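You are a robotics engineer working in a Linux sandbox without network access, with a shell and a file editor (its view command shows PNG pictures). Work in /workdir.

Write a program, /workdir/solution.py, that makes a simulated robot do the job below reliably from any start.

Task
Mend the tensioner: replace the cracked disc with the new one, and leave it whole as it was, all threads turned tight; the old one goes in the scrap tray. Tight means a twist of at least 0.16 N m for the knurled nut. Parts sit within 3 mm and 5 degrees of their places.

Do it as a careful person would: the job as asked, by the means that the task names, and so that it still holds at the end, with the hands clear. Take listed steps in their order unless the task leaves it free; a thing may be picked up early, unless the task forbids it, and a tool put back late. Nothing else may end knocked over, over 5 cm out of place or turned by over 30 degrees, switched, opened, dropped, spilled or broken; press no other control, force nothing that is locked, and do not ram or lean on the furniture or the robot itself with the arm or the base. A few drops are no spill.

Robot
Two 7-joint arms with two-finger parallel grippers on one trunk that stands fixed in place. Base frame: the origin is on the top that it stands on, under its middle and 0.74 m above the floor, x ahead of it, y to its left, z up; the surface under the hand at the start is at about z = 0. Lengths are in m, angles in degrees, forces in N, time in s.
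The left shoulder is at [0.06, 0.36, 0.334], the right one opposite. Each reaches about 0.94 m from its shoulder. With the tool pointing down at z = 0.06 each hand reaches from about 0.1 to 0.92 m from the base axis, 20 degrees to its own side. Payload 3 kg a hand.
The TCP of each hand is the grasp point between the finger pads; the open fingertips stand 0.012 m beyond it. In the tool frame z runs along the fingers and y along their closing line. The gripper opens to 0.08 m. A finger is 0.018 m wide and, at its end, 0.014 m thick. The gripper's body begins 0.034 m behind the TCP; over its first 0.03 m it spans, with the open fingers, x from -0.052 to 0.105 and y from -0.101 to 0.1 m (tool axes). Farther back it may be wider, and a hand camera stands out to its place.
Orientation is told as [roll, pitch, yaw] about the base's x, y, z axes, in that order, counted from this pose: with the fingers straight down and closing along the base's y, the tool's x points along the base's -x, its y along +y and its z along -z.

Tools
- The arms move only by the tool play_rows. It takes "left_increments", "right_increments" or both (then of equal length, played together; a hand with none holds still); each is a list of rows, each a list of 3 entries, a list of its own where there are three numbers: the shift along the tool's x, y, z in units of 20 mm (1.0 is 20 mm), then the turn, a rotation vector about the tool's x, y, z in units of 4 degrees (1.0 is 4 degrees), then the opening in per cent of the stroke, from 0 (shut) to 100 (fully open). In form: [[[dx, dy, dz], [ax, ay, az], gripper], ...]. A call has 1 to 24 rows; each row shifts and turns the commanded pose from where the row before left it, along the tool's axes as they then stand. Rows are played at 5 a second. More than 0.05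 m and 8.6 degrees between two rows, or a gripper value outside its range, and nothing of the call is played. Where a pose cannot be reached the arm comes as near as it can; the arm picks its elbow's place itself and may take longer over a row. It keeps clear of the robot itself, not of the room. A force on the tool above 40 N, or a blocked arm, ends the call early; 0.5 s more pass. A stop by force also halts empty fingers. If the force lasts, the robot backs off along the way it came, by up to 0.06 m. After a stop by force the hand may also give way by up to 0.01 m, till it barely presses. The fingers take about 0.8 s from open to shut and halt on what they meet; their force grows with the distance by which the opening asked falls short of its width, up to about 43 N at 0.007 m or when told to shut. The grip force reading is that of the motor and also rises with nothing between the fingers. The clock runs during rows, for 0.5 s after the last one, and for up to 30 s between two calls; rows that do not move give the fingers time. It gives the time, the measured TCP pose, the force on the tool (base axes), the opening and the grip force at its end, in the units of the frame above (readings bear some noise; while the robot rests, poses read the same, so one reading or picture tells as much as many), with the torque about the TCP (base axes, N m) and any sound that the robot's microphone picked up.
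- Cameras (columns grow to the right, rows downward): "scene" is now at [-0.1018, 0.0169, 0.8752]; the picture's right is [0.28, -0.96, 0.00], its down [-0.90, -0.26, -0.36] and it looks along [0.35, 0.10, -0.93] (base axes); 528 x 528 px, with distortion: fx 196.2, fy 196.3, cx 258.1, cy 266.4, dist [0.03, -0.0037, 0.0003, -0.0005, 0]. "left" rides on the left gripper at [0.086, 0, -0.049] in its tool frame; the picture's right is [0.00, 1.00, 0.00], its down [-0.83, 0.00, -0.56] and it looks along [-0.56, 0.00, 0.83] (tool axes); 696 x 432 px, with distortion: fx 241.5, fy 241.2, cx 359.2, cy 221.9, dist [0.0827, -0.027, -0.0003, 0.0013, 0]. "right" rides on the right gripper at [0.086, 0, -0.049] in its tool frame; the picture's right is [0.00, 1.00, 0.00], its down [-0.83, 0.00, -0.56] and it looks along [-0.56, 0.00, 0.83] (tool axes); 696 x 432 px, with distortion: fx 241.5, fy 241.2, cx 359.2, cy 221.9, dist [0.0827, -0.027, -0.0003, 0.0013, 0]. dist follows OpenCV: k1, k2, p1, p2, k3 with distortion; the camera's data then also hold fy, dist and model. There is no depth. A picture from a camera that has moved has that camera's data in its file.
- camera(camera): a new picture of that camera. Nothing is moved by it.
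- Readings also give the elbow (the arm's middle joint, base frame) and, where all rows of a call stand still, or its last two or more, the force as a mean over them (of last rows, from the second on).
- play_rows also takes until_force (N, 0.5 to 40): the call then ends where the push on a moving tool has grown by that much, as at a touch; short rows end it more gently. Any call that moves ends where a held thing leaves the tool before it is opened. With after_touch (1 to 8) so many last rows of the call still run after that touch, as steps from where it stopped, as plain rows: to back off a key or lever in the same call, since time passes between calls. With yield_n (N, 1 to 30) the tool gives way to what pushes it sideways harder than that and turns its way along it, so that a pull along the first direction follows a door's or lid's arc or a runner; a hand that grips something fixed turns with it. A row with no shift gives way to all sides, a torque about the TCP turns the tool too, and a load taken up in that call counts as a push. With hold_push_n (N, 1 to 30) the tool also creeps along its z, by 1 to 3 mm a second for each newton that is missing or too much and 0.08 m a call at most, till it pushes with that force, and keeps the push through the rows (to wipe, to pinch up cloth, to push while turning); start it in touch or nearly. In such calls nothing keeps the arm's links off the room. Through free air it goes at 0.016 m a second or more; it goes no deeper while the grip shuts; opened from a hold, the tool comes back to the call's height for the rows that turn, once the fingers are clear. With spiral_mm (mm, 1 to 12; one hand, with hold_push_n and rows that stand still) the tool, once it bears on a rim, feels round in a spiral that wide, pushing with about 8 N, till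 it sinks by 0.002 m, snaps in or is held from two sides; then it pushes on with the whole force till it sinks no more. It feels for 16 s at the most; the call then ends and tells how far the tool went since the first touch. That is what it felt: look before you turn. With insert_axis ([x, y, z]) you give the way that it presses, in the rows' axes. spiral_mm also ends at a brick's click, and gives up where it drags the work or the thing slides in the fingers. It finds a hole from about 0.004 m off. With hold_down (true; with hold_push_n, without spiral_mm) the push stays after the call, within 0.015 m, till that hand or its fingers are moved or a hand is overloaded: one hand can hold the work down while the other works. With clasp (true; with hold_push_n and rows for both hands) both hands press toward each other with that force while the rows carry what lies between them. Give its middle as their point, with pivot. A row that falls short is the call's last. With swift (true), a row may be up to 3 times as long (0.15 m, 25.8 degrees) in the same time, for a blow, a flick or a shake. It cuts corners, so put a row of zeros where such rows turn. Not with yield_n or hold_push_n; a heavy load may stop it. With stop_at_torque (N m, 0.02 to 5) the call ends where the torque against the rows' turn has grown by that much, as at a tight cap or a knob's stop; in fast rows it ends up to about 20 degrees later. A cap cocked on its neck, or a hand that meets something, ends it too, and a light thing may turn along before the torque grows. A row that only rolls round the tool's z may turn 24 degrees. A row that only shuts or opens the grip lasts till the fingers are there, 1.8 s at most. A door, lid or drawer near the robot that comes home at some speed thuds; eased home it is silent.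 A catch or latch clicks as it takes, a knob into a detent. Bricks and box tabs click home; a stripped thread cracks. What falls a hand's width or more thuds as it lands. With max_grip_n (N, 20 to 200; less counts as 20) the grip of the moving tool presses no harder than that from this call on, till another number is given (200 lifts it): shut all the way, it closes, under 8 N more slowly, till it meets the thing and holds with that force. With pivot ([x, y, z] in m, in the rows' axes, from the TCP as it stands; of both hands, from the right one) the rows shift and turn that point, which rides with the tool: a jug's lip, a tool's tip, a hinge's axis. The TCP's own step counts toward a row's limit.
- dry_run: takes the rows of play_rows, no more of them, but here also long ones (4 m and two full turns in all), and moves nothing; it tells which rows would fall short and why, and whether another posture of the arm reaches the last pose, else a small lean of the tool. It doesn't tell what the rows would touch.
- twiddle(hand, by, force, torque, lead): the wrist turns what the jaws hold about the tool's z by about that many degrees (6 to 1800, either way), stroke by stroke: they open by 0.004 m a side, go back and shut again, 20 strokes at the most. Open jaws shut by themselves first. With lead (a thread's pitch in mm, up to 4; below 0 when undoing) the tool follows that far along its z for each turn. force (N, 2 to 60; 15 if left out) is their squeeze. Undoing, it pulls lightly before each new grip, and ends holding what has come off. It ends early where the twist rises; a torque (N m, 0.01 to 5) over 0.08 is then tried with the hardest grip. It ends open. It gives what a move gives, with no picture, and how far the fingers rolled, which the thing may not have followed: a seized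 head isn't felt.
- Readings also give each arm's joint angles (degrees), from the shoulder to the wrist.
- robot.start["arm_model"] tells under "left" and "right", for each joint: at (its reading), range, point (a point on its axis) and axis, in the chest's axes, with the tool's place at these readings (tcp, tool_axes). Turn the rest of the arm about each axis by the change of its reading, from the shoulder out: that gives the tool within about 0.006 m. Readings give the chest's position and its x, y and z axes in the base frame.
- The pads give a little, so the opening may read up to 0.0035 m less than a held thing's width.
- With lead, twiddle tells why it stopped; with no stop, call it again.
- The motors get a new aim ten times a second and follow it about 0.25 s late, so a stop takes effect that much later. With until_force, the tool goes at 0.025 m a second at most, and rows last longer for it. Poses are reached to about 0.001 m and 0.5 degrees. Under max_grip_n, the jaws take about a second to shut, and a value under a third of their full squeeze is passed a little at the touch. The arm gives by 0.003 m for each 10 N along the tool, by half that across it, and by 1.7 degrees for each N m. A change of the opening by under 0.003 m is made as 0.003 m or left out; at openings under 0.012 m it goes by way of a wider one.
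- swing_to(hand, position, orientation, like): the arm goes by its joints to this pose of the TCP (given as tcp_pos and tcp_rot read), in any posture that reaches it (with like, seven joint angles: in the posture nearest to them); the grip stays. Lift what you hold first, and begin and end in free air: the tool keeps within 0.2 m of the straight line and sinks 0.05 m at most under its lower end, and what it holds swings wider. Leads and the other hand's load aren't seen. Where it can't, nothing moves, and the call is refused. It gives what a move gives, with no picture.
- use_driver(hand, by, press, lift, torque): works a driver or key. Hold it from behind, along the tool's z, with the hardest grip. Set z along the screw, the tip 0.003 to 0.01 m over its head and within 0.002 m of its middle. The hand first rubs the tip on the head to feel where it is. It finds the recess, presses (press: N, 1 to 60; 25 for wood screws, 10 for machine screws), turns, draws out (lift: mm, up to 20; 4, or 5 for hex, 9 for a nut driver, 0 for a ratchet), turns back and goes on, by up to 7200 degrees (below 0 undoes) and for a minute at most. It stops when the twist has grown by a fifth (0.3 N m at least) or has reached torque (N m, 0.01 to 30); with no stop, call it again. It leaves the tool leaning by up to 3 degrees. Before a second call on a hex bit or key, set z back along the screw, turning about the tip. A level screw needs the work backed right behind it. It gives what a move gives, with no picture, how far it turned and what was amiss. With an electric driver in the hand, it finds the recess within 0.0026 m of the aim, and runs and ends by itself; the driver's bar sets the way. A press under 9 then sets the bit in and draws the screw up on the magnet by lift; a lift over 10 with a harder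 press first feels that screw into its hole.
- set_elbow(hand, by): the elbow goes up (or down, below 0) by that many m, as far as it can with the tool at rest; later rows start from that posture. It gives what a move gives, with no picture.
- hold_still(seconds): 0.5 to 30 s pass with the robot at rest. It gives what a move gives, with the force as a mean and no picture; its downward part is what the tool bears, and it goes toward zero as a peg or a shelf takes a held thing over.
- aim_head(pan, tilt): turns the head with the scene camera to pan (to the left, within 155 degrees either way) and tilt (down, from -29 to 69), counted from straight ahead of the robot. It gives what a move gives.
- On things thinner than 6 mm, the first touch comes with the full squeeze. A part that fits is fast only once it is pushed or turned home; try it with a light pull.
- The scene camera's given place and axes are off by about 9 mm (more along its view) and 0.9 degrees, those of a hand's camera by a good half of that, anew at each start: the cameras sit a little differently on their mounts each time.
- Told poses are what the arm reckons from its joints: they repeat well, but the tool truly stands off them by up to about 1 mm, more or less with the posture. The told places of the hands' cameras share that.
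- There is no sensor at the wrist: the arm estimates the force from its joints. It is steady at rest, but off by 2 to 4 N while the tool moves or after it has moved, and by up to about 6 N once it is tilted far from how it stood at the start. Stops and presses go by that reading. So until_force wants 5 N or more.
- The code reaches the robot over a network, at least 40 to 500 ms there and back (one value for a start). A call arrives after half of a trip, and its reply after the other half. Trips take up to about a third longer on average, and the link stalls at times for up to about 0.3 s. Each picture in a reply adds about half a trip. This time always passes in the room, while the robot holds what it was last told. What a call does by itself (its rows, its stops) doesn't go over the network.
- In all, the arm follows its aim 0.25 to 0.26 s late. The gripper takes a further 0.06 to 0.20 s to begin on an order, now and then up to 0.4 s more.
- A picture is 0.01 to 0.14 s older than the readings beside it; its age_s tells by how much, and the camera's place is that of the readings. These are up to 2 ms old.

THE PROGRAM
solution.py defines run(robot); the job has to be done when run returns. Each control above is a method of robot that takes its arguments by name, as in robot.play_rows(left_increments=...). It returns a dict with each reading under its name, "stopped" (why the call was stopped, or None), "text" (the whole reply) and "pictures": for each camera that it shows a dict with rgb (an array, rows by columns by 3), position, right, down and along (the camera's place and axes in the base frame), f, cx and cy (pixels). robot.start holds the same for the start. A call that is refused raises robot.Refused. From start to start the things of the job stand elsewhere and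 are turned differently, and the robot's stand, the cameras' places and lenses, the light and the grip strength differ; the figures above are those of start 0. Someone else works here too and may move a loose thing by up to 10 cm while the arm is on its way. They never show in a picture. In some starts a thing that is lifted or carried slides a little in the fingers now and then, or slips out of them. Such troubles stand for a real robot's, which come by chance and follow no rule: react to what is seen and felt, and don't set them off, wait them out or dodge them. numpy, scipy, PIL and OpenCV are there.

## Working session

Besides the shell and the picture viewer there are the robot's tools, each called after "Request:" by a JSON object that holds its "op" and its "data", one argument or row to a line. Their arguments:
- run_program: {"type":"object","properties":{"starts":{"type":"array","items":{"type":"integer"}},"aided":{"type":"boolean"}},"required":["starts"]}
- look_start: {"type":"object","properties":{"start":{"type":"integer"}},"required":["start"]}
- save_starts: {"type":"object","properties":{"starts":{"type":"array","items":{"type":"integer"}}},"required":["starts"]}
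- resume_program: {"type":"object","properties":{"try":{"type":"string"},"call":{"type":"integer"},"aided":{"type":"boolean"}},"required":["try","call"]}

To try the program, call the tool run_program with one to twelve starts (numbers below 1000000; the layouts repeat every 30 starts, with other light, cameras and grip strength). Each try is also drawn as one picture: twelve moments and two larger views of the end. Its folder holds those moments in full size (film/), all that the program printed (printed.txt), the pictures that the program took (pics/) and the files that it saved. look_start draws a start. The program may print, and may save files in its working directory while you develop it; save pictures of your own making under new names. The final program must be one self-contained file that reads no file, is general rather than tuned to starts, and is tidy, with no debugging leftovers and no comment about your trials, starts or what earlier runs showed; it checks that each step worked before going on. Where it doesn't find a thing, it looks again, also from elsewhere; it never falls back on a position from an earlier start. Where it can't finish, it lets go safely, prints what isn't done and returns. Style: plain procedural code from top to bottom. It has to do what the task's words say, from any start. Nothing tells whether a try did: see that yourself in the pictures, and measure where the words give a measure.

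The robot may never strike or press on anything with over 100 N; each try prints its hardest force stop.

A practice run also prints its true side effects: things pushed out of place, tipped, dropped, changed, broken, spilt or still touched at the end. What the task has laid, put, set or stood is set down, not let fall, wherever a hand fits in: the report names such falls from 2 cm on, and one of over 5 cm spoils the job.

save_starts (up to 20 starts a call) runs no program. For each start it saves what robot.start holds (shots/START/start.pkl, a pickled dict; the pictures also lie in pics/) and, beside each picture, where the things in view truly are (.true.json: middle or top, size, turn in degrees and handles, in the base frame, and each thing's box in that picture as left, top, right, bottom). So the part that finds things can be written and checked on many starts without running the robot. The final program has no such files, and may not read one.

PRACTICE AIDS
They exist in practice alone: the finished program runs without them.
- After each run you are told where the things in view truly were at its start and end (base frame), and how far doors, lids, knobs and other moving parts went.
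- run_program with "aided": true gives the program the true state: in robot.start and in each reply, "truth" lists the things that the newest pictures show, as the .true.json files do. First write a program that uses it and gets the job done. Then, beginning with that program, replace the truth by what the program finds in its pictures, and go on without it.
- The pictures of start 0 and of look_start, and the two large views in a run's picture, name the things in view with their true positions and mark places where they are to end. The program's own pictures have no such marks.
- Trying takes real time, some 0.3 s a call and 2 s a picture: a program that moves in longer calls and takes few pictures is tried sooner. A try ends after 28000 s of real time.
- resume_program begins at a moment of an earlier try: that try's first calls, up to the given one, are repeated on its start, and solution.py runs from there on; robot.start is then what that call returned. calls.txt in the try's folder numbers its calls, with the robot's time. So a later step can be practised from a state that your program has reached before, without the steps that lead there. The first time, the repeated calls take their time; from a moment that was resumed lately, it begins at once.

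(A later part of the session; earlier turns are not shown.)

```bash
cd /workdir && wc -l main.py && sed -n 1,420p main.py
```

```text
1286 main.py
"""Mend the yarn tensioner: take off the nut and the weight, scrap the cracked disc, and build it up with the new one.

Everything is found with the hand cameras. Each is first calibrated on the tensioner itself; after that the round parts
are measured by fitting their outlines to the edges in the picture, afresh before every grip and every insertion.
"""
import math
import re
from collections import namedtuple
from types import SimpleNamespace

import cv2
import numpy as np
from scipy.optimize import least_squares
from scipy.spatial.transform import Rotation

# A round solid on the z axis, and the round parts that are made of such: their outer radius and height, the height
# of the foot when it is home on the post, that of the TCP over the foot in a grip, and the range of their colour's warmth.
Solid = namedtuple('Solid', 'radius bottom top bevel bore mouth')
Part = namedtuple('Part', 'radius height home grip warmth solids')
DISC = [Solid(0.023, 0, 0.011, 0.0012, 0.0052, 0.0006)]
PARTS = {
    'seat': Part(0.023, 0.011, 0.034, 0.0145, None, [DISC[0]._replace(bevel=0.0015)]),
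    'cracked disc': Part(0.023, 0.011, 0.045, 0.0145, (0.17, 0.5), DISC),
    'new disc': Part(0.023, 0.011, 0.045, 0.0145, (-0.2, 0.22), DISC),
    'weight': Part(0.017, 0.016, 0.056, 0.016, (0.7, 3), [Solid(0.017, 0, 0.016, 0.0011, 0.0052, 0.0008)]),
    'nut': Part(0.0139, 0.016, 0.073, 0.0145, (-0.2, 0.22),
                [Solid(0.009, 0, 0.005, 0.0006, 0.004, 0.0008), Solid(0.0139, 0.005, 0.016, 0.001, 0.0043, 0)]),
}
SHAFT_RADIUS, SHAFT_TOP, THREAD_RADIUS, POST_TOP = 0.00475, 0.073, 0.004, 0.087
THREAD_START = 0.0805  # height of the nut's foot when it rests on the thread without being screwed on
PITCH = 0.00125

# The flat things: length, width, height of the floor that a part would lie on, and height of the rim.
Slab = namedtuple('Slab', 'length width floor rim')
SLABS = {
    'base': Slab(0.14, 0.09, 0.018, 0.017),
    'board': Slab(0.17, 0.17, 0.008, 0.008),
    'tray': Slab(0.127, 0.107, 0.004, 0.025),
}
LEAFLET_LEAN = 0.56  # how far it leans back for each metre of height

# The hand as boxes in the tool's axes: least and greatest x, half the width along y, and the height over the TCP.
HAND = [(-0.052, 0.105, 0.101, 0.042), (0.078, 0.105, 0.04, 0.034)]

UP = np.array([0.0, 0.0, 1.0])
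CAMERA_MOUNT = np.array([0.0, -0.0436, -0.0889])  # from the TCP, in the camera's own axes
MAP_STEP = 0.002
CARRY_HEIGHT = 0.125
SURVEY_PLACES = [(0.28, 0.0, 0.35), (0.22, 0.13, 0.3), (0.22, -0.13, 0.3), (0.34, 0.0, 0.33)]
SURVEY_PITCH = 22.0
FINGERS_SEEN_AT = 0.45  # from the first of these places, the fingers stand before the table beyond this x
TOO_NEAR = 0.29  # an arm is too tightly folded for fine work within this distance of its shoulder
EASY_REACH = 0.4, 0.76  # any nearer, the upper arm stands upright at the nut's height, which is a singular posture
LEAST_PITCH, MOST_PITCH = -15.0, 30.0  # of a hand with its fingertips on the table
GRIP_PITCHES = (0, -16, 20, -26)  # the hand leans away from the post or the trunk for a part that lies close to it

# Stations of the left hand, with the joint angles to stand in; the right one's are their mirror images.
ASIDE = (0.42, 0.56, 0.35), [-29, -22, 0, 140, 0, 62, -29]
READY = (0.3, 0.0, 0.35), [56, -18, 0, 137, 0, 61, 56]
MEETING = np.array([0.35, 0.0, 0.3])  # where one hand passes a part to the other

# How far a fit may move a pose: x, y, z and the tilts about x and y.
SIDEWAYS = (0.01, 0.01, 0, 0, 0)
UPRIGHT = (0.01, 0.01, 0.005, 0, 0)
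TILTING = (0.01, 0.01, 0.0003, 0.06, 0.06)
ANY_WAY = (0.01, 0.01, 0.005, 0.06, 0.06)
GOOD_MATCH, FAIR_MATCH = 0.55, 0.47
ASKEW = 14.0  # degrees of lean that the fingers no longer take out as they close


class Trouble(Exception):
    """A step can't be finished."""


class Slipped(Exception):
    """The part in the fingers has left them."""


# ---------------------------------------------------------------- moving an arm

def axes(angles):
    return Rotation.from_euler('xyz', angles, degrees=True).as_matrix() @ np.diag([-1.0, 1.0, -1.0])


def at(xy, z):
    return np.array([xy[0], xy[1], z], float)


def apart(a, b):
    """The distance between two places, seen from above."""
    return math.hypot(a[0] - b[0], a[1] - b[1])


def reading(arm, name):
    return np.array(arm.reply[arm.hand + '_' + name], float)


def follow_reading(arm, share=1.0):
    """Draw the pose that the arm is thought to be told toward the measured one, keeping count of the wrist's turn."""
    arm.pos = arm.pos + share * (reading(arm, 'tcp_pos') - arm.pos)
    arm.ang = arm.ang + share * ((reading(arm, 'tcp_rot') - arm.ang + 180) % 360 - 180)


def new_arm(robot, hand):
    side = 1 if hand == 'left' else -1
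    arm = SimpleNamespace(robot=robot, hand=hand, side=side, shoulder=np.array([0.06, 0.36 * side]), reply=robot.start,
                          pos=np.zeros(3), ang=np.zeros(3), gap=0.08, held=None, grip=0.0,
                          fix=np.zeros(6), table=None, first_view=None)
    follow_reading(arm)
    return arm


def grips(arm, name):
    return reading(arm, 'width') > 2 * PARTS[name].radius - 0.0045


def receive(arm, reply):
    arm.reply = reply
    if arm.held and not grips(arm, arm.held):
        note(arm, 'SLIPPED ' + arm.held)  # DEBUG
        arm.held = None
        follow_reading(arm)
        raise Slipped()


def row(gap, shift=(0, 0, 0), turn=(0, 0, 0)):
    return [[float(v) / 0.02 for v in shift], [float(v) / 4 for v in turn], float(gap) / 0.0008]


def line_rows(pos0, ang0, pos1, ang1, gap, step, turn):
    n = max(1, math.ceil(np.linalg.norm(pos1 - pos0) / step), math.ceil(np.abs(ang1 - ang0).sum() / turn))
    frames = [axes(ang0 + (ang1 - ang0) * i / n) for i in range(n + 1)]
    return [row(gap, a.T @ (pos1 - pos0) / n, Rotation.from_matrix(a.T @ b).as_rotvec(degrees=True))
            for a, b in zip(frames, frames[1:])]


def roll_rows(by, gap, turn=24.0):
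    """Rows that turn the downward hand by so many degrees, anticlockwise from above."""
    n = max(1, math.ceil(abs(by) / turn - 1e-6))
    return [row(gap, turn=(0, 0, -by / n))] * n


def play(arm, rows, pos, ang, **options):
    """Play rows that end at this pose; True if all of them were carried out."""
    arm.ang = (arm.ang + ang) / 2
    for i in range(0, len(rows), 24):
        receive(arm, arm.robot.play_rows(**{arm.hand + '_increments': rows[i:i + 24]}, **options))
        if arm.reply['stopped'] or 'out of reach' in arm.reply['text']:
            note(arm, 'stop')  # DEBUG
            follow_reading(arm)
            return False
    arm.pos, arm.ang = pos, ang
    return True


def move(arm, pos, ang=None, step=0.045, **options):
    """Move the tool in a straight line, gently if it carries a part; True if it got there."""
    pos, ang = np.array(pos, float), np.array(arm.ang if ang is None else ang, float)
    rows = line_rows(arm.pos, arm.ang, pos, ang, arm.gap, min(step, 0.015) if arm.held else step, 8.0)
    return play(arm, rows, pos, ang, **options)


def feel(arm, pos, step=0.002):
    """Move slowly and stop at a touch; True if nothing was in the way."""
    return move(arm, pos, step=step, until_force=6)


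def roll_to(arm, yaw):
    return play(arm, roll_rows(yaw - arm.ang[2], arm.gap), arm.pos, at(arm.ang, yaw))


def set_gap(arm, gap):
    arm.gap = gap
    play(arm, [row(gap)], arm.pos, arm.ang)


def rise(arm, z=CARRY_HEIGHT, step=0.03):
    return arm.pos[2] > z - 0.003 or move(arm, at(arm.pos, z), step=step)


def rest(arm):
    receive(arm, arm.robot.hold_still(seconds=0.5))
    follow_reading(arm, 0.5)


def settle(arm, pos):
    """Creep up on a nearby place till the arm reads that it is there."""
    for _ in range(4):
        if np.linalg.norm(reading(arm, 'tcp_pos') - pos) < 0.0005:
            break
        move(arm, pos, step=0.01)
        follow_reading(arm, 0.7)


def way_rows(arm, poses):
    """Long rows, for a dry run, from the present pose through the given ones."""
    rows, pos, ang = [], arm.pos, arm.ang
    for p, a in poses:
        p, a = np.array(p, float), np.array(a, float)
        rows += line_rows(pos, ang, p, a, arm.gap, 0.15, 30.0)
        pos, ang = p, a
    return rows


def rows_in_reach(arm, rows):
    """How many of the rows, from the first on, the arm could follow."""
    short = re.search(r'fall short: row (\d+)', arm.robot.dry_run(**{arm.hand + '_increments': rows})['text'])
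    return int(short.group(1)) - 1 if short else len(rows)


def can_reach(arm, poses):
    rows = way_rows(arm, poses)
    return rows_in_reach(arm, rows) == len(rows)


def wrist_range(arm):
    """The least and the greatest yaw, 240 degrees apart at most, between which the hand can turn where it is."""
    low, high = [arm.ang[2] + way * 10 * max(rows_in_reach(arm, roll_rows(way * 240, arm.gap, 10)) - 1, 0) for way in (-1, 1)]
    half = min(120, (high - low) / 2)
    if half < 30:
        raise Trouble('the wrist has no room to turn over the tensioner')
    centre = np.clip(-arm.side * 60, low + half, high - half)
    return centre - half, centre + half


def swing(arm, station):
    """Go by a high way to one of the arm's stations, and stand there with the elbow straight up."""
    (x, y, z), joints = station
    pos, ang = np.array([x, arm.side * y, z]), np.zeros(3)
    rise(arm, z, 0.045)
    if move(arm, pos, ang):
        try:
            receive(arm, arm.robot.swing_to(hand=arm.hand, position=list(pos), orientation=list(ang), like=joints))
        except arm.robot.Refused:
            print('   swing refused')  # DEBUG
            pass
        follow_reading(arm)
    note(arm, 'swung %s' % reading(arm, 'joint angles'))  # DEBUG


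# ---------------------------------------------------------------- measuring round parts in pictures

def look(arm):
    rest(arm)
    picture = arm.robot.camera(camera=arm.hand)['pictures'][arm.hand]
    dump(arm, picture)  # DEBUG
    return SimpleNamespace(picture=picture, tcp=reading(arm, 'tcp_pos'), fix=arm.fix,
                           rgb=cv2.GaussianBlur(picture['rgb'].astype(np.float32), (0, 0), 0.7))


def camera_pose(view):
    """The camera's place and axes, with the correction for how it sits on its mount."""
    frame = np.array([view.picture[axis] for axis in ('right', 'down', 'along')], float).T
    return view.tcp + frame @ (CAMERA_MOUNT + view.fix[:3]), frame @ Rotation.from_rotvec(view.fix[3:]).as_matrix()


def project(view, points):
    lens = view.picture
    eye, frame = camera_pose(view)
    local = (points - eye) @ frame
    depth = np.maximum(local[..., 2], 1e-3)
    x, y = local[..., 0] / depth, local[..., 1] / depth
    k1, k2, p1, p2, k3 = lens['dist']
    r2 = np.minimum(x * x + y * y, 3.2)
    bulge = 1 + r2 * (k1 + r2 * (k2 + r2 * k3))
    return np.stack([lens['f'] * (x * bulge + 2 * p1 * x * y + p2 * (r2 + 2 * x * x)) + lens['cx'],
                     lens['fy'] * (y * bulge + p1 * (r2 + 2 * y * y) + 2 * p2 * x * y) + lens['cy']], -1)


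def sample(view, pixels):
    """The colours at a table of pixels; NaN outside the picture."""
    return cv2.remap(view.rgb, np.clip(pixels, -9, 9999).astype(np.float32), None, cv2.INTER_LINEAR, borderValue=[np.nan] * 4)


def stack(name, foot):
    """The solids of the post with what belongs under this part, and the part at that height unless it is None."""
    feet = [(lower, PARTS[lower].home) for lower in ('seat', 'new disc', 'weight') if PARTS[lower].home < PARTS[name].home]
    feet += [] if foot is None else [(name, foot)]
    solids = [one._replace(bottom=z + one.bottom, top=z + one.top) for part, z in feet for one in PARTS[part].solids]
    solids = [one._replace(bore=0) for one in solids[:-1]] + solids[-1:]
    for radius, top in ((SHAFT_RADIUS, SHAFT_TOP), (THREAD_RADIUS, POST_TOP)):
        if top > solids[-1].top + 0.003:
            solids.append(Solid(radius, solids[-1].top, top, 0, 0, 0))
    return solids


def round_about(radius):
    """Unit vectors all round the z axis, enough of them for a circle of this radius."""
    angle = np.linspace(0, 2 * np.pi, int(np.clip(2400 * radius, 20, 48)), endpoint=False)
    return np.c_[np.cos(angle), np.sin(angle), 0 * angle]


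def own_outline(eye, radius, bottom, top, bevel, bore, mouth):
    """Points and tangents of the edges that the eye sees of one solid; of a pin without a bevel, its flanks only."""
    edges = [(np.zeros((0, 3)), np.zeros((0, 3)))]
    out = round_about(radius)
    corners = [(radius - bevel, top), (radius, top - bevel), (radius, bottom + bevel), (radius - bevel, bottom)]
    faces = [(0, 1), (1, 1), (1, 0), (1, -1), (0, -1)]
    for (r, z), above, below in zip(corners if bevel else [], faces, faces[1:]):
        sight = np.c_[out @ eye - r, np.full(len(out), eye[2] - z)]
        rim = out[(sight @ above) * (sight @ below) < 0]
        edges.append((r * rim + z * UP, np.cross(UP, rim)))
    if bore and not bottom < eye[2] < top:
        out = round_about(bore)
        face, inward = (top, -1) if eye[2] > top else (bottom, 1)
        near = (out @ eye - bore > abs(eye[2] - face))[:, None]
        edges.append((np.where(near, (bore + mouth) * out + face * UP, bore * out + (face + inward * mouth) * UP),
                      np.cross(UP, out)))
    distance = math.hypot(eye[0], eye[1])
    heights = np.arange(bottom + bevel + 0.0015, top - bevel - 0.0005, 0.003)[:, None]
    for side in (-1, 1) if distance > 2 * radius else ():
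        angle = math.atan2(eye[1], eye[0]) + side * math.acos(radius / distance)
        edges.append((radius * np.array([math.cos(angle), math.sin(angle), 0]) + heights * UP, 0 * heights + UP))
    return [np.vstack(column) for column in zip(*edges)]


def outline(eye, solids):
    """The same for several solids on one axis, less what they hide of each other."""
    outlines = []
    for one in solids:
        points, tangents = own_outline(eye, *one)
        rays = (eye - points) / np.linalg.norm(eye - points, axis=1, keepdims=True)
        probes = points[:, None] + rays[:, None] * np.arange(0.0015, 0.06, 0.002)[:, None]
        off_axis, z = np.hypot(probes[..., 0], probes[..., 1]), probes[..., 2]
        seen = np.ones(len(points), bool)
        for other in set(solids) - {one}:
            seen &= ~((off_axis < other.radius + 0.0005) & (other.bottom < z) & (z < other.top)).any(1)
        outlines.append((points[seen], tangents[seen]))
    return [np.vstack(column) for column in zip(*outlines)]


def upright(foot):
    """A pose is the place of a thing's foot followed by its tilts about x and y."""
    return np.r_[foot, 0.0, 0.0]


def tilt(pose):
    return Rotation.from_rotvec(at(pose[3:], 0))


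def placed(points, pose):
    return tilt(pose).apply(points) + pose[:3]


def middle(name, pose):
    return placed(UP * PARTS[name].height / 2, pose)


def lean_of(pose):
    return math.degrees(tilt(pose).magnitude())


def bearing_of(pose):
    return math.degrees(math.atan2(-pose[3], pose[4]))


def is_askew(pose):
    return ASKEW < lean_of(pose) < 180 - ASKEW


def resting(name, spot, lean=0, bearing=0):
    """The pose of a part with its middle over this spot of the floor and its axis leaning toward that bearing."""
    part, lean, bearing = PARTS[name], math.radians(lean), math.radians(bearing)
    pose = np.array([0, 0, 0, -lean * math.sin(bearing), lean * math.cos(bearing)])
    over = part.radius * math.sin(lean) + part.height / 2 * abs(math.cos(lean))
    return pose + upright(spot + UP * over - middle(name, pose))


def best_of(fits):
    return max(fits, key=lambda fit: fit[0])


def seen_outline(view, solids, pose):
    """The outline's points in the thing's own axes, their pixels, and the outline's normals in the picture."""
    points, tangents = outline(tilt(pose).inv().apply(camera_pose(view)[0] - pose[:3]), solids)
    pixels = project(view, placed(points, pose))
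    along = project(view, placed(points + 1e-4 * tangents, pose)) - pixels
    return points, pixels, along[:, ::-1] * [1, -1] / (np.linalg.norm(along, axis=1, keepdims=True) + 1e-9)


def find_edges(view, solids, pose, reach):
    """For each point of the outline, the edge that the picture shows within so many pixels of it."""
    points, pixels, normals = seen_outline(view, solids, pose)
    offsets = np.arange(-reach - 0.5, reach + 0.51, 0.5)
    across = normals[:, None]
    lines = [pixels[:, None] + offsets[:, None] * across + k * across[..., ::-1] * [1, -1] for k in (-1, 0, 1)]
    steps = np.mean([sample(view, line + across / 2) - sample(view, line - across / 2) for line in lines], axis=0)
    sharpness = np.nan_to_num(np.linalg.norm(steps, axis=2))
    before, here, after = sharpness[:, :-2], sharpness[:, 1:-1], sharpness[:, 2:]
    crests = np.where((here > before) & (here >= after), here, 0)
    best = np.arange(len(points)), np.argmax(crests * np.exp(-(offsets[1:-1] / reach) ** 2), axis=1)
    bend = np.minimum(before[best] - 2 * here[best] + after[best], -1e-6)
    shift = offsets[1:-1][best[1]] + np.clip(0.25 * (before[best] - after[best]) / bend, -0.25, 0.25)
    return SimpleNamespace(view=view, points=points, normals=normals, pixels=pixels + shift[:, None] * normals,
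                           weights=np.clip((crests[best] - 1.5) / 6, 0, 1))


def misfit(edges, pose):
    return ((project(edges.view, placed(edges.points, pose)) - edges.pixels) * edges.normals).sum(1)


def match(view, solids, pose):
    """The share of the outline along which the picture shows an edge."""
    edges = find_edges(view, solids, pose, 2.5)
    return float(np.mean((np.abs(misfit(edges, pose)) < 1) * np.minimum(3 * edges.weights, 1)))


def refine(view, solids, pose, slack):
    """Fit the pose to the edges near the outline."""
    slack, change = np.array(slack, float), np.zeros(5)
    for reach in (4, 3, 2):
        edges = find_edges(view, solids, pose + change * slack, reach)
        change = least_squares(lambda c: np.r_[misfit(edges, pose + c * slack) * edges.weights, 0.5 * c],
                               change, loss='soft_l1', f_scale=0.4, max_nfev=12).x
    return pose + change * slack


def best_shift(view, solids, pose, reach):
    """Slide the outline sideways, by up to reach, to where it lies on the most edges."""
    points, _, normals = seen_outline(view, solids, pose)
```

```bash
cd /workdir && sed -n 420,860p main.py
```

```text
    points, _, normals = seen_outline(view, solids, pose)
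    steps = np.arange(-reach, reach + 1e-6, 0.001)
    shifts = np.array([(x, y, 0) for x in steps for y in steps])
    pixels = project(view, placed(points, pose) + shifts[:, None])
    sharpness = np.nan_to_num(np.linalg.norm(sample(view, pixels + normals) - sample(view, pixels - normals), axis=2))
    return pose + upright(shifts[np.argmax((sharpness / (sharpness + 20)).mean(1))])


def search(view, solids, pose, reach, slack, depth=0.0):
    """The best match and its pose, within reach of the given one sideways and within depth along the line of sight."""
    sight = camera_pose(view)[0] - placed(UP * solids[-1].top, pose)
    starts = [pose + upright(d * sight / np.linalg.norm(sight)) for d in np.arange(-depth, depth + 1e-6, 0.003)]
    starts = [best_shift(view, solids, start, reach) for start in starts] + [pose]
    poses = [refine(view, solids, start, slack) for start in starts]
    return best_of((match(view, solids, pose), pose) for pose in poses)


def fit_flat(view, name, spot, reach):
    """The best match and pose of a part that lies on one of its faces near this spot; only the nut's two differ."""
    leans = (0, 180) if name == 'nut' else (0,)
    return best_of(search(view, PARTS[name].solids, resting(name, spot, lean), reach, SIDEWAYS) for lean in leans)


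def fit_mount(views, solids, poses):
    """The correction of the camera's mount under which all views agree on one place of the thing, and that place."""
    scale = np.array([0.005] * 3 + [0.01] * 3 + [0.005] * 2)
    values = np.r_[views[0].fix, np.mean(poses, axis=0)[:2]] / scale

    def adopt(trial):
        for view in views:
            view.fix = (trial * scale)[:6]
        return upright(at((trial * scale)[6:], 0))

    def errors(trial):
        pose = adopt(trial)
        return np.concatenate([misfit(edges, pose) * edges.weights for edges in found] + [0.5 * trial[:6]])

    for reach in (3, 2.5, 2):
        found = [find_edges(view, solids, pose, reach) for view, pose in zip(views, poses)]
        values = least_squares(errors, values, loss='soft_l1', f_scale=0.4).x
        poses = [adopt(values)] * len(views)
    return views[0].fix, poses[0]


# ---------------------------------------------------------------- finding things on the table

def top_view(view, z, step):
    """A grid over the table at height z, and the logarithm of the colours seen there."""
    grid = np.stack(np.meshgrid(np.arange(0.03, 0.72, step), np.arange(-0.56, 0.56, step), [z], indexing='ij'), -1)[:, :, 0]
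    return grid, np.log(sample(view, project(view, grid)) + 6)


def table_colour(view):
    grid, colours = top_view(view, 0.0, 0.008)
    return np.nanmedian(colours[(grid[..., 0] < 0.41) & (np.abs(grid[..., 1]) < 0.4)], axis=0)


def tints(colours, table):
    """How much redder and how much yellower than the table these colours are."""
    colours = np.nan_to_num(colours - table)
    return colours[..., 0] - colours[..., 1], colours[..., 1] - colours[..., 2]


def ramp(values, low, high):
    return np.clip((values - low) / (high - low), 0, 1).astype(np.float32)


def slab_axes(angle):
    return np.array([[math.cos(angle), math.sin(angle)], [-math.sin(angle), math.cos(angle)]])


def outside(name, place, points):
    """How far points lie outside the flat thing at (x, y, angle); below zero, inside it."""
    local = np.abs((np.asarray(points)[..., :2] - place[:2]) @ slab_axes(place[2]).T)
    return (local - np.array(SLABS[name][:2]) / 2).max(-1)


def find_slab(view, table, name):
    """The place (x, y, angle) of the red base, the wooden board or the tray's rim with bare table round it, or None."""
    grid, colours = top_view(view, SLABS[name].rim, MAP_STEP)
    red, yellow = tints(colours, table)
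    unwanted = ramp(red + yellow, 0.07, 0.15)
    if name == 'base':
        wanted, band, margin = ramp(red, 0.15, 0.45) * ramp(yellow, 0.35, 0.2), (-0.02, 0), (0.002, 0.02)
    elif name == 'board':
        wanted, band, margin = ramp(yellow, 0.1, 0.25) * (red < 0.45), (-0.04, 0), (0.002, 0.02)
    else:
        sharp = ramp(np.nan_to_num(np.hypot(*np.gradient(colours.mean(2)))), 0.02, 0.12)
        wanted, band, margin = sharp * ramp(red + yellow, 0.4, 0.2), (-0.004, 0.003), (0.014, 0.024)
        unwanted = np.maximum(unwanted, sharp)
    offsets = np.stack(np.meshgrid(*[np.arange(-75, 76) * MAP_STEP] * 2, indexing='ij'), -1)

    def best_at(angle):
        distance = outside(name, np.array([0, 0, angle]), offsets)
        on, around = [(low < distance) & (distance < high) for low, high in (band, margin)]
        score = cv2.filter2D(wanted, -1, on / on.sum()) - cv2.filter2D(unwanted, -1, around / around.sum())
        cell = np.unravel_index(np.argmax(score), score.shape)
        return float(score[cell]), (*grid[cell][:2], angle)

    rough = max(best_at(angle) for angle in np.radians(np.arange(0, 180, 6)))[1][2]
    score, place = max(best_at(rough + change) for change in np.radians(np.arange(-4, 5)))
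    print('   slab', name, '%.2f' % score, np.round(place, 3))  # DEBUG
    return np.array(place) if score > 0.35 else None


def find_walls(view, table, slabs):
    """Points (x, y, radius, top) on the leaflet and on whatever else is large, coloured and none of the flat things."""
    grid, colours = top_view(view, 0.0, MAP_STEP)
    wall = sum(tints(cv2.GaussianBlur(colours, (0, 0), 1), table)) > 0.1
    for name, place in slabs.items():
        wall &= outside(name, place, grid) > 0.014
    wall = cv2.morphologyEx(wall.astype(np.uint8), cv2.MORPH_CLOSE, np.ones((5, 5)))
    wall = cv2.morphologyEx(wall, cv2.MORPH_OPEN, np.ones((29, 29))) > 0
    top = np.minimum(0.02 + np.cumsum(wall, axis=0) * MAP_STEP / LEAFLET_LEAN, 0.28)
    return np.dstack([grid[..., :2], np.full(wall.shape, 0.008), top])[::6, ::6][wall[::6, ::6]]


def peaks(grid, values, least, width):
    """The grid's points at which the values are the highest within a square of so many cells; the highest first."""
    tops = (values > least) & (values == cv2.dilate(values, np.ones((width, width))))
    return list(grid[tops][np.argsort(-values[tops])])


def find_bores(view):
    """Points, a part's height over the table, that are darker than a ring all round them."""
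    grid, colours = top_view(view, 0.016, 0.001)
    grey = cv2.blur(np.nan_to_num(colours.mean(2), nan=0.0), (4, 4))
    ring = cv2.circle(np.zeros((19, 19), np.uint8), (9, 9), 9, 1)
    return peaks(grid, np.where(grey > 1, cv2.erode(grey, ring) - grey, 0), 0.08, 15)


def find_changes(view, before):
    """Points, a part's height over the table, where something has come or gone between two views from one place."""
    grid, now = top_view(view, 0.016, MAP_STEP)
    then = top_view(before, 0.016, MAP_STEP)[1]
    now, then = [cv2.GaussianBlur(np.nan_to_num(colours), (0, 0), 0.7) for colours in (now, then + np.nanmedian(now - then))]
    beyond = np.maximum(now - cv2.dilate(then, np.ones((3, 3))), cv2.erode(then, np.ones((3, 3))) - now)
    return peaks(grid, cv2.GaussianBlur(np.linalg.norm(np.maximum(beyond, 0), axis=2), (0, 0), 3), 0.2, 15)


def has_colour(view, table, name, pose):
    """Whether the thing at this pose is as much warmer in colour than the table as that part is."""
    part = PARTS[name]
    inside = [share * part.radius * round_about(part.radius) + UP * part.height / 2 for share in (0.5, 0.65, 0.8)]
    colours = np.nan_to_num(sample(view, project(view, placed(np.vstack(inside), pose))[None]))[0]
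    return part.warmth[0] < np.median(sum(tints(np.log(colours + 6), table))) < part.warmth[1]


def floor_under(job, xy):
    """The spot on the table, or on the flat thing that stands there, under this place."""
    return at(xy, max([0.0] + [SLABS[name].floor for name, place in job.slabs.items() if outside(name, place, xy) < 0.002]))


def on_sight_line(view, point, z):
    """The point at height z that the view shows in the same pixel as the given one."""
    eye = camera_pose(view)[0]
    return eye + (point - eye) * (eye[2] - z) / (eye[2] - point[2])


def is_open(job, view, name, spot):
    """Whether this part could be seen at a spot: not too far aside, nor behind the post, the leaflet, an arm or a part."""
    others = [(place, PARTS[other].radius) for other, place in job.places.items() if other != name]
    others += [(arm.shoulder, 0.13) for arm in job.arms] + [(point, 0.01 + point[3] / 4) for point in job.walls]
    return (apart(spot, view.tcp) < 1.3 * view.tcp[2] and all(apart(spot, place) > radius for place, radius in others)
            and all(apart(on_sight_line(view, spot, z), job.slabs['base']) > 0.012 for z in np.linspace(0.04, 0.09, 6)))


def find_flat(job, view, name, bores):
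    """The pose of a part that lies flat and has one of these bores, or None."""
    best, found = GOOD_MATCH, None
    for bore in [bore for bore in bores if is_open(job, view, name, bore)][:20]:
        floor = floor_under(job, bore)[2]
        spot = at(on_sight_line(view, bore, floor + PARTS[name].height), floor)
        fits = {other: fit_flat(view, other, spot, 0.002) for other in {name, 'nut', 'new disc'}}
        score, pose = fits[name]
        if score > best and score >= best_of(fits.values())[0] and has_colour(view, job.arm.table, name, pose):
            best, found = score, pose
    print('   find', name, len(bores), '%.2f' % best, found if found is None else np.round(found[:3] * 1000, 1), found is not None and round(lean_of(found)))  # DEBUG
    return found


def fit_askew(job, view, name, spot):
    """The best match and pose of a part that leans on something at this spot, or stands on its rim."""
    def fit(place, lean, bearing, reach):
        lowest = place - PARTS[name].radius * axes((0, lean, bearing))[:, 0]
        start = resting(name, at(place, floor_under(job, lowest)[2]), lean, bearing)
        score, pose = search(view, PARTS[name].solids, start, reach, TILTING)
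        likely = has_colour(view, job.arm.table, name, pose) and is_open(job, view, name, middle(name, pose))
        return score * likely, pose

    fits = [fit(spot, lean, bearing, 0.022) for lean in (20, 40, 65, 90, 140) for bearing in range(0, 360, 30)]
    for _, pose in sorted(fits, key=lambda fit: -fit[0])[:4]:
        fits += [fit(middle(name, pose), abs(lean_of(pose) + more), bearing_of(pose) + aside, 0.006)
                 for more in (-14, 0, 14) for aside in (-14, 0, 14)]
    print('   askew', name, ['%.2f/%.0f' % (f[0], lean_of(f[1])) for f in sorted(fits, key=lambda f: -f[0])[:3]])  # DEBUG
    return best_of(fits)


def find_near(job, view, name, spot):
    """The pose of a part that lies flat anywhere near this spot, or askew right at it; else None."""
    flat = find_flat(job, view, name, find_bores(view))
    to_beat = 0.12 + (GOOD_MATCH if flat is None else match(view, PARTS[name].solids, flat))
    score, askew = fit_askew(job, view, name, spot) if to_beat < 0.87 else (0.0, None)
    return askew if score > to_beat else flat


def find_far(job, view, name, ruled_out):
    """The spot where a part seems to lie in a view from high up, or None. Only a change can be a part that was lost."""
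    def untried(points):
        return [point for point in points if all(apart(point, place) > 0.018 for place in ruled_out)]

    bores, changes, before = find_bores(view), [], job.arm.first_view
    if before and apart(view.tcp, before.tcp) < 0.01:
        changes = find_changes(view, before)
        bores = [bore for bore in bores if any(apart(bore, change) < 0.025 for change in changes)]
    pose = find_flat(job, view, name, untried(bores))
    if pose is not None:
        return floor_under(job, pose)
    changes = [point for point in changes if point[0] < FINGERS_SEEN_AT and is_open(job, view, name, point)]
    print('   changes', [np.round(p[:2] * 1000).tolist() for p in changes[:5]])  # DEBUG
    return next((floor_under(job, point) for point in untried(changes[:4])), None)


def read_post(job, view, name):
    """Measure the post anew. Tells whether it is there, and the height of the part's foot if that sits on it."""
    feet = [None, *np.arange(PARTS[name].home, POST_TOP, 0.0015)]
    fits = [(*search(view, stack(name, foot), upright(at(job.slabs['base'], 0)), 0.01, SIDEWAYS), foot) for foot in feet]
    score, pose, foot = best_of(fits)
    print('   post', name, '%.2f' % score, np.round(pose[:2] * 1000, 1), foot and round(foot, 4), 'bare %.2f home %.2f' % (fits[0][0], fits[1][0]))  # DEBUG
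    if score < FAIR_MATCH:
        return False, None
    job.slabs['base'][:2] = pose[:2]
    if foot is not None:
        foot = refine(view, PARTS[name].solids[-1:], upright(at(pose, foot)), (0, 0, 0.002, 0, 0))[2]
        print('      foot %.4f' % foot)  # DEBUG
    return True, foot


def read_grip(arm, view):
    """The pose of the held part, or None if it sits too far askew to be made out."""
    name, foot = arm.held, view.tcp - UP * arm.grip
    score, pose = search(view, PARTS[name].solids, upright(foot), 0.005, ANY_WAY, 0.006)
    print('   free grip', np.round((pose[:3] - view.tcp) * 1000, 1), 'expected %.1f' % (-1000 * arm.grip))  # DEBUG
    if abs(pose[2] - foot[2]) < 0.002:  # it hasn't slid, and the height at which it was gripped is the surer figure
        top = UP * PARTS[name].height
        pose[:3] = on_sight_line(view, pose[:3] + top, (foot + top)[2]) - top
    print('   grip', name, '%.2f' % score, np.round((pose[:3] - view.tcp) * 1000, 1), np.round(np.degrees(pose[3:]), 1))  # DEBUG
    return pose if score > GOOD_MATCH else None


def read_table(job, view):
    """Note where the flat things and the leaflet stand; returns the names of the flat things that the view shows."""
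    job.arm.table = table_colour(view)
    found = {name: find_slab(view, job.arm.table, name) for name in SLABS}
    found = {name: place for name, place in found.items() if place is not None}
    job.slabs.update(found)
    job.walls = find_walls(view, job.arm.table, job.slabs)
    return set(found)


def survey(job, wanted, ruled_out=()):
    """Look over the table from one high place after another till all these things are seen; returns the last view."""
    arm, missing = job.arm, set(wanted)
    rise(arm, 0.22)
    if not arm.held:
        arm.gap = 0.08
    for place in SURVEY_PLACES:
        move(arm, place, (0, SURVEY_PITCH, 0))
        view = look(arm)
        missing -= read_table(job, view)
        for name in missing & set(PARTS):
            spot = find_far(job, view, name, ruled_out) if 'base' in job.slabs else None
            if spot is not None:
                job.places[name] = spot
                missing.remove(name)
        arm.first_view = arm.first_view or view
        if not missing:
            return view
    return None


def find_again(job, *names):
    view = survey(job, names)
    if view is None:
        raise Trouble('could not find the ' + ' and the '.join(names))
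    return view


# ---------------------------------------------------------------- room for the hand

def obstacles(job, name, pos):
    """What the hand has to miss when it goes to pos for this part, as (x, y, radius, top)."""
    def on(slab, points, radius, top):
        place = job.slabs.get(slab)
        return [] if place is None else [(*xy, radius, top) for xy in place[:2] + np.array(points) @ slab_axes(place[2])]

    def rim(slab):
        edge = [(a, b) for a in np.linspace(-0.5, 0.5, 17) for b in np.linspace(-0.5, 0.5, 17) if 0.5 in (abs(a), abs(b))]
        return on(slab, np.array(edge) * SLABS[slab][:2], 0.002, SLABS[slab].rim)

    things = rim('base') + rim('board') + rim('tray')
    things += on('base', [(0.06, 0), (-0.06, 0)], 0.008, 0.053)  # the yarn guides
    things += on('board', [(a, b) for a in (-0.042, 0.042) for b in (-0.042, 0.042)], 0.004, 0.016)  # its pegs
    if apart(pos, job.slabs['base']) > 0.01:
        things += on('base', [(0, 0)], SHAFT_RADIUS, POST_TOP)
        for other in job.on_post - {name} | {'seat'}:
            things += on('base', [(0, 0)], PARTS[other].radius, PARTS[other].home + PARTS[other].height)
    things += [(*foot[:2], PARTS[other].radius, foot[2] + PARTS[other].height)
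               for other, foot in job.places.items() if other != name]
    return np.vstack([things, job.walls])


def space(things, point):
    return (np.linalg.norm(things[:, :2] - point[:2], axis=1) - things[:, 2]).min()


def open_gap(name):
    return 2 * PARTS[name].radius + 0.012


def grip_point(name, foot, ang):
    """Where the TCP goes for a part with its foot here; it is higher for pitched fingers, which stand on a corner."""
    return foot + UP * (PARTS[name].grip + 0.01 * abs(axes(ang)[2, 0]))


def clearance(things, name, foot, ang):
    """How freely the open fingers and the gripper's body stand round a part: 1 is ample, and below 0 they touch."""
    pos, frame, half_gap = grip_point(name, foot, ang), axes(ang), open_gap(name) / 2
    x, y, z = np.transpose((things[:, [0, 1, 3]] - pos) @ frame)
    over = things[:, 2] * abs(frame[2, 0]) - z

    def room(x0, x1, y0, y1, bottom):
        dx, dy = np.maximum(x0 - x, x - x1), np.maximum(y0 - abs(y), abs(y) - y1)
        beside = np.hypot(np.maximum(dx, 0), np.maximum(dy, 0)) + np.minimum(np.maximum(dx, dy), 0)
        return np.maximum(beside - things[:, 2], 6 * (bottom - over)).min()

    fingers = room(-0.009, 0.009, half_gap - 0.006, half_gap + 0.014 + 0.6 * np.clip(over + 0.012, 0, 0.046), -0.012)
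    body = [min(room(x0, x1, -half, half, bottom), pos[2] + frame[2] @ (x1, 0, -bottom)) for x0, x1, half, bottom in HAND]
    return min(1.0, fingers / 0.012, min(body) / 0.03)


def hover(job, name, foot, pitches=(0,), bearing=None):
    """Bring the hand over a place for the part's foot, turned to have the most room down there or across a bearing."""
    arm, things = job.arm, obstacles(job, name, foot)

    def cost(ang):
        room = clearance(things, name, foot, ang)
        return max(0.25 - room, 0) + abs(ang[1]) / 100, not -35 < -arm.side * ang[2] < 185, abs(ang[2]) / 2000 - room

    turns = np.arange(-60.0, 300, 10) if bearing is None else (60 - arm.side * bearing) % 180 + np.array([-60, 120])
    attitudes = sorted(((0, pitch, -arm.side * turn) for pitch in pitches for turn in turns), key=cost)
    rise(arm)
    for _ in range(2):
        heights = np.clip(arm.pos[2], CARRY_HEIGHT, 0.3), CARRY_HEIGHT, foot[2] + PARTS[name].grip
        for ang in attitudes:
            way = [(at(foot, z), ang) for z in heights]
            if can_reach(arm, way) and move(arm, *way[0]) and (arm.pos[2] < CARRY_HEIGHT + 0.003 or move(arm, *way[1])):
                note(arm, 'hover %s clear %.2f' % (name, clearance(things, name, foot, ang)))  # DEBUG
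                return
        swing(arm, READY)
    raise Trouble('the hand could not get over the place of the ' + name)


def use_arm(job, arm):
    if job.arm is not arm:
        if job.arm:
            swing(job.arm, ASIDE)
        job.arm = arm
        swing(arm, READY)


def choose_arm(job, start, end):
    """Change arms if the way between two places runs too near the working one's shoulder, or too far from it."""
    def ease(arm):
        spans = [apart(point, arm.shoulder) for point in np.linspace(start[:2], end[:2], 9)]
        return min(min(spans) - EASY_REACH[0], EASY_REACH[1] - max(spans))

    if ease(job.arm) < 0:
        use_arm(job, max(job.arms, key=ease))


def free_spot(job, name):
    """A place on the bare table, near the tensioner and handy for both arms, to put a part down."""
    things = obstacles(job, name, np.zeros(3))

    def cost(spot):
        room = min(space(things, spot), *[outside(slab, place, spot) for slab, place in job.slabs.items()])
        cramp = 1 - clearance(things, name, spot, (0, 0, 0))
        too_near = max(0.33 - min(apart(spot, arm.shoulder) for arm in job.arms), 0)
        return apart(spot, job.slabs['base']) + 20 * max(0.055 - room, 0) + 0.3 * cramp + 5 * too_near

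    return min((at((x, y), 0) for x in np.arange(0.14, 0.45, 0.015) for y in np.arange(-0.3, 0.3, 0.015)), key=cost)


# ---------------------------------------------------------------- the steps of the job

def calibrate(job):
    """Find how the working hand's camera sits on its mount, by viewing the whole tensioner from several sides."""
    arm, solids = job.arm, stack('nut', PARTS['nut'].home)
    for _ in range(4):
        overview = find_again(job, 'base', 'tray', 'new disc')
        post = at(job.slabs['base'], 0)
        outward = post[:2] - arm.shoulder
        stand = arm.shoulder + outward * max((TOO_NEAR + 0.01) / np.linalg.norm(outward), 1)
        hover(job, 'nut', at(stand, PARTS['nut'].home))
        low, high = wrist_range(arm)
        views = []
        for yaw in (high, (low + high) / 2, low)[::-arm.side]:
            roll_to(arm, yaw)
            views.append(look(arm))
        roll_to(arm, np.clip(-arm.side * 60, low, high))
        move(arm, arm.pos + axes(arm.ang) @ (-0.05, 0.02, -0.02))
        views.append(look(arm))
        fix, pose = fit_mount(views, solids, [search(view, solids, upright(post), 0.028, UPRIGHT, 0.015)[1] for view in views])
        print('   calibrated', arm.hand, np.round(fix[:3] * 1000, 1), np.round(np.degrees(fix[3:]), 2), np.round(pose[:2] * 1000, 1), [round(match(view, solids, pose), 2) for view in views])  # DEBUG
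        if min(match(view, solids, pose) for view in views) > GOOD_MATCH + 0.05:
            arm.fix[:] = fix
            read_table(job, overview)
            job.slabs['base'][:2] = pose[:2]
            return
    raise Trouble('the tensioner could not be measured with the %s camera' % arm.hand)


def see_post(job, name):
    """Go over the post, wherever it stands now. Returns the view, and the height of the part's foot if it is on it."""
    for _ in range(5):
        post = at(job.slabs['base'], PARTS[name].home)
        if apart(job.arm.pos, post) > 0.004 or abs(job.arm.pos[2] - CARRY_HEIGHT) > 0.004:
            hover(job, name, post)
        view = look(job.arm)
        there, foot = read_post(job, view, name)
        if not there:
            find_again(job, 'base')
        elif apart(job.slabs['base'], post) < 0.004:
            return view, foot
    raise Trouble('the post could not be made out')


def locate(job, name, goal):
    """Bring a hand that can also reach the goal over the part, wherever that is now; returns the part's pose."""
    for _ in range(16):
```

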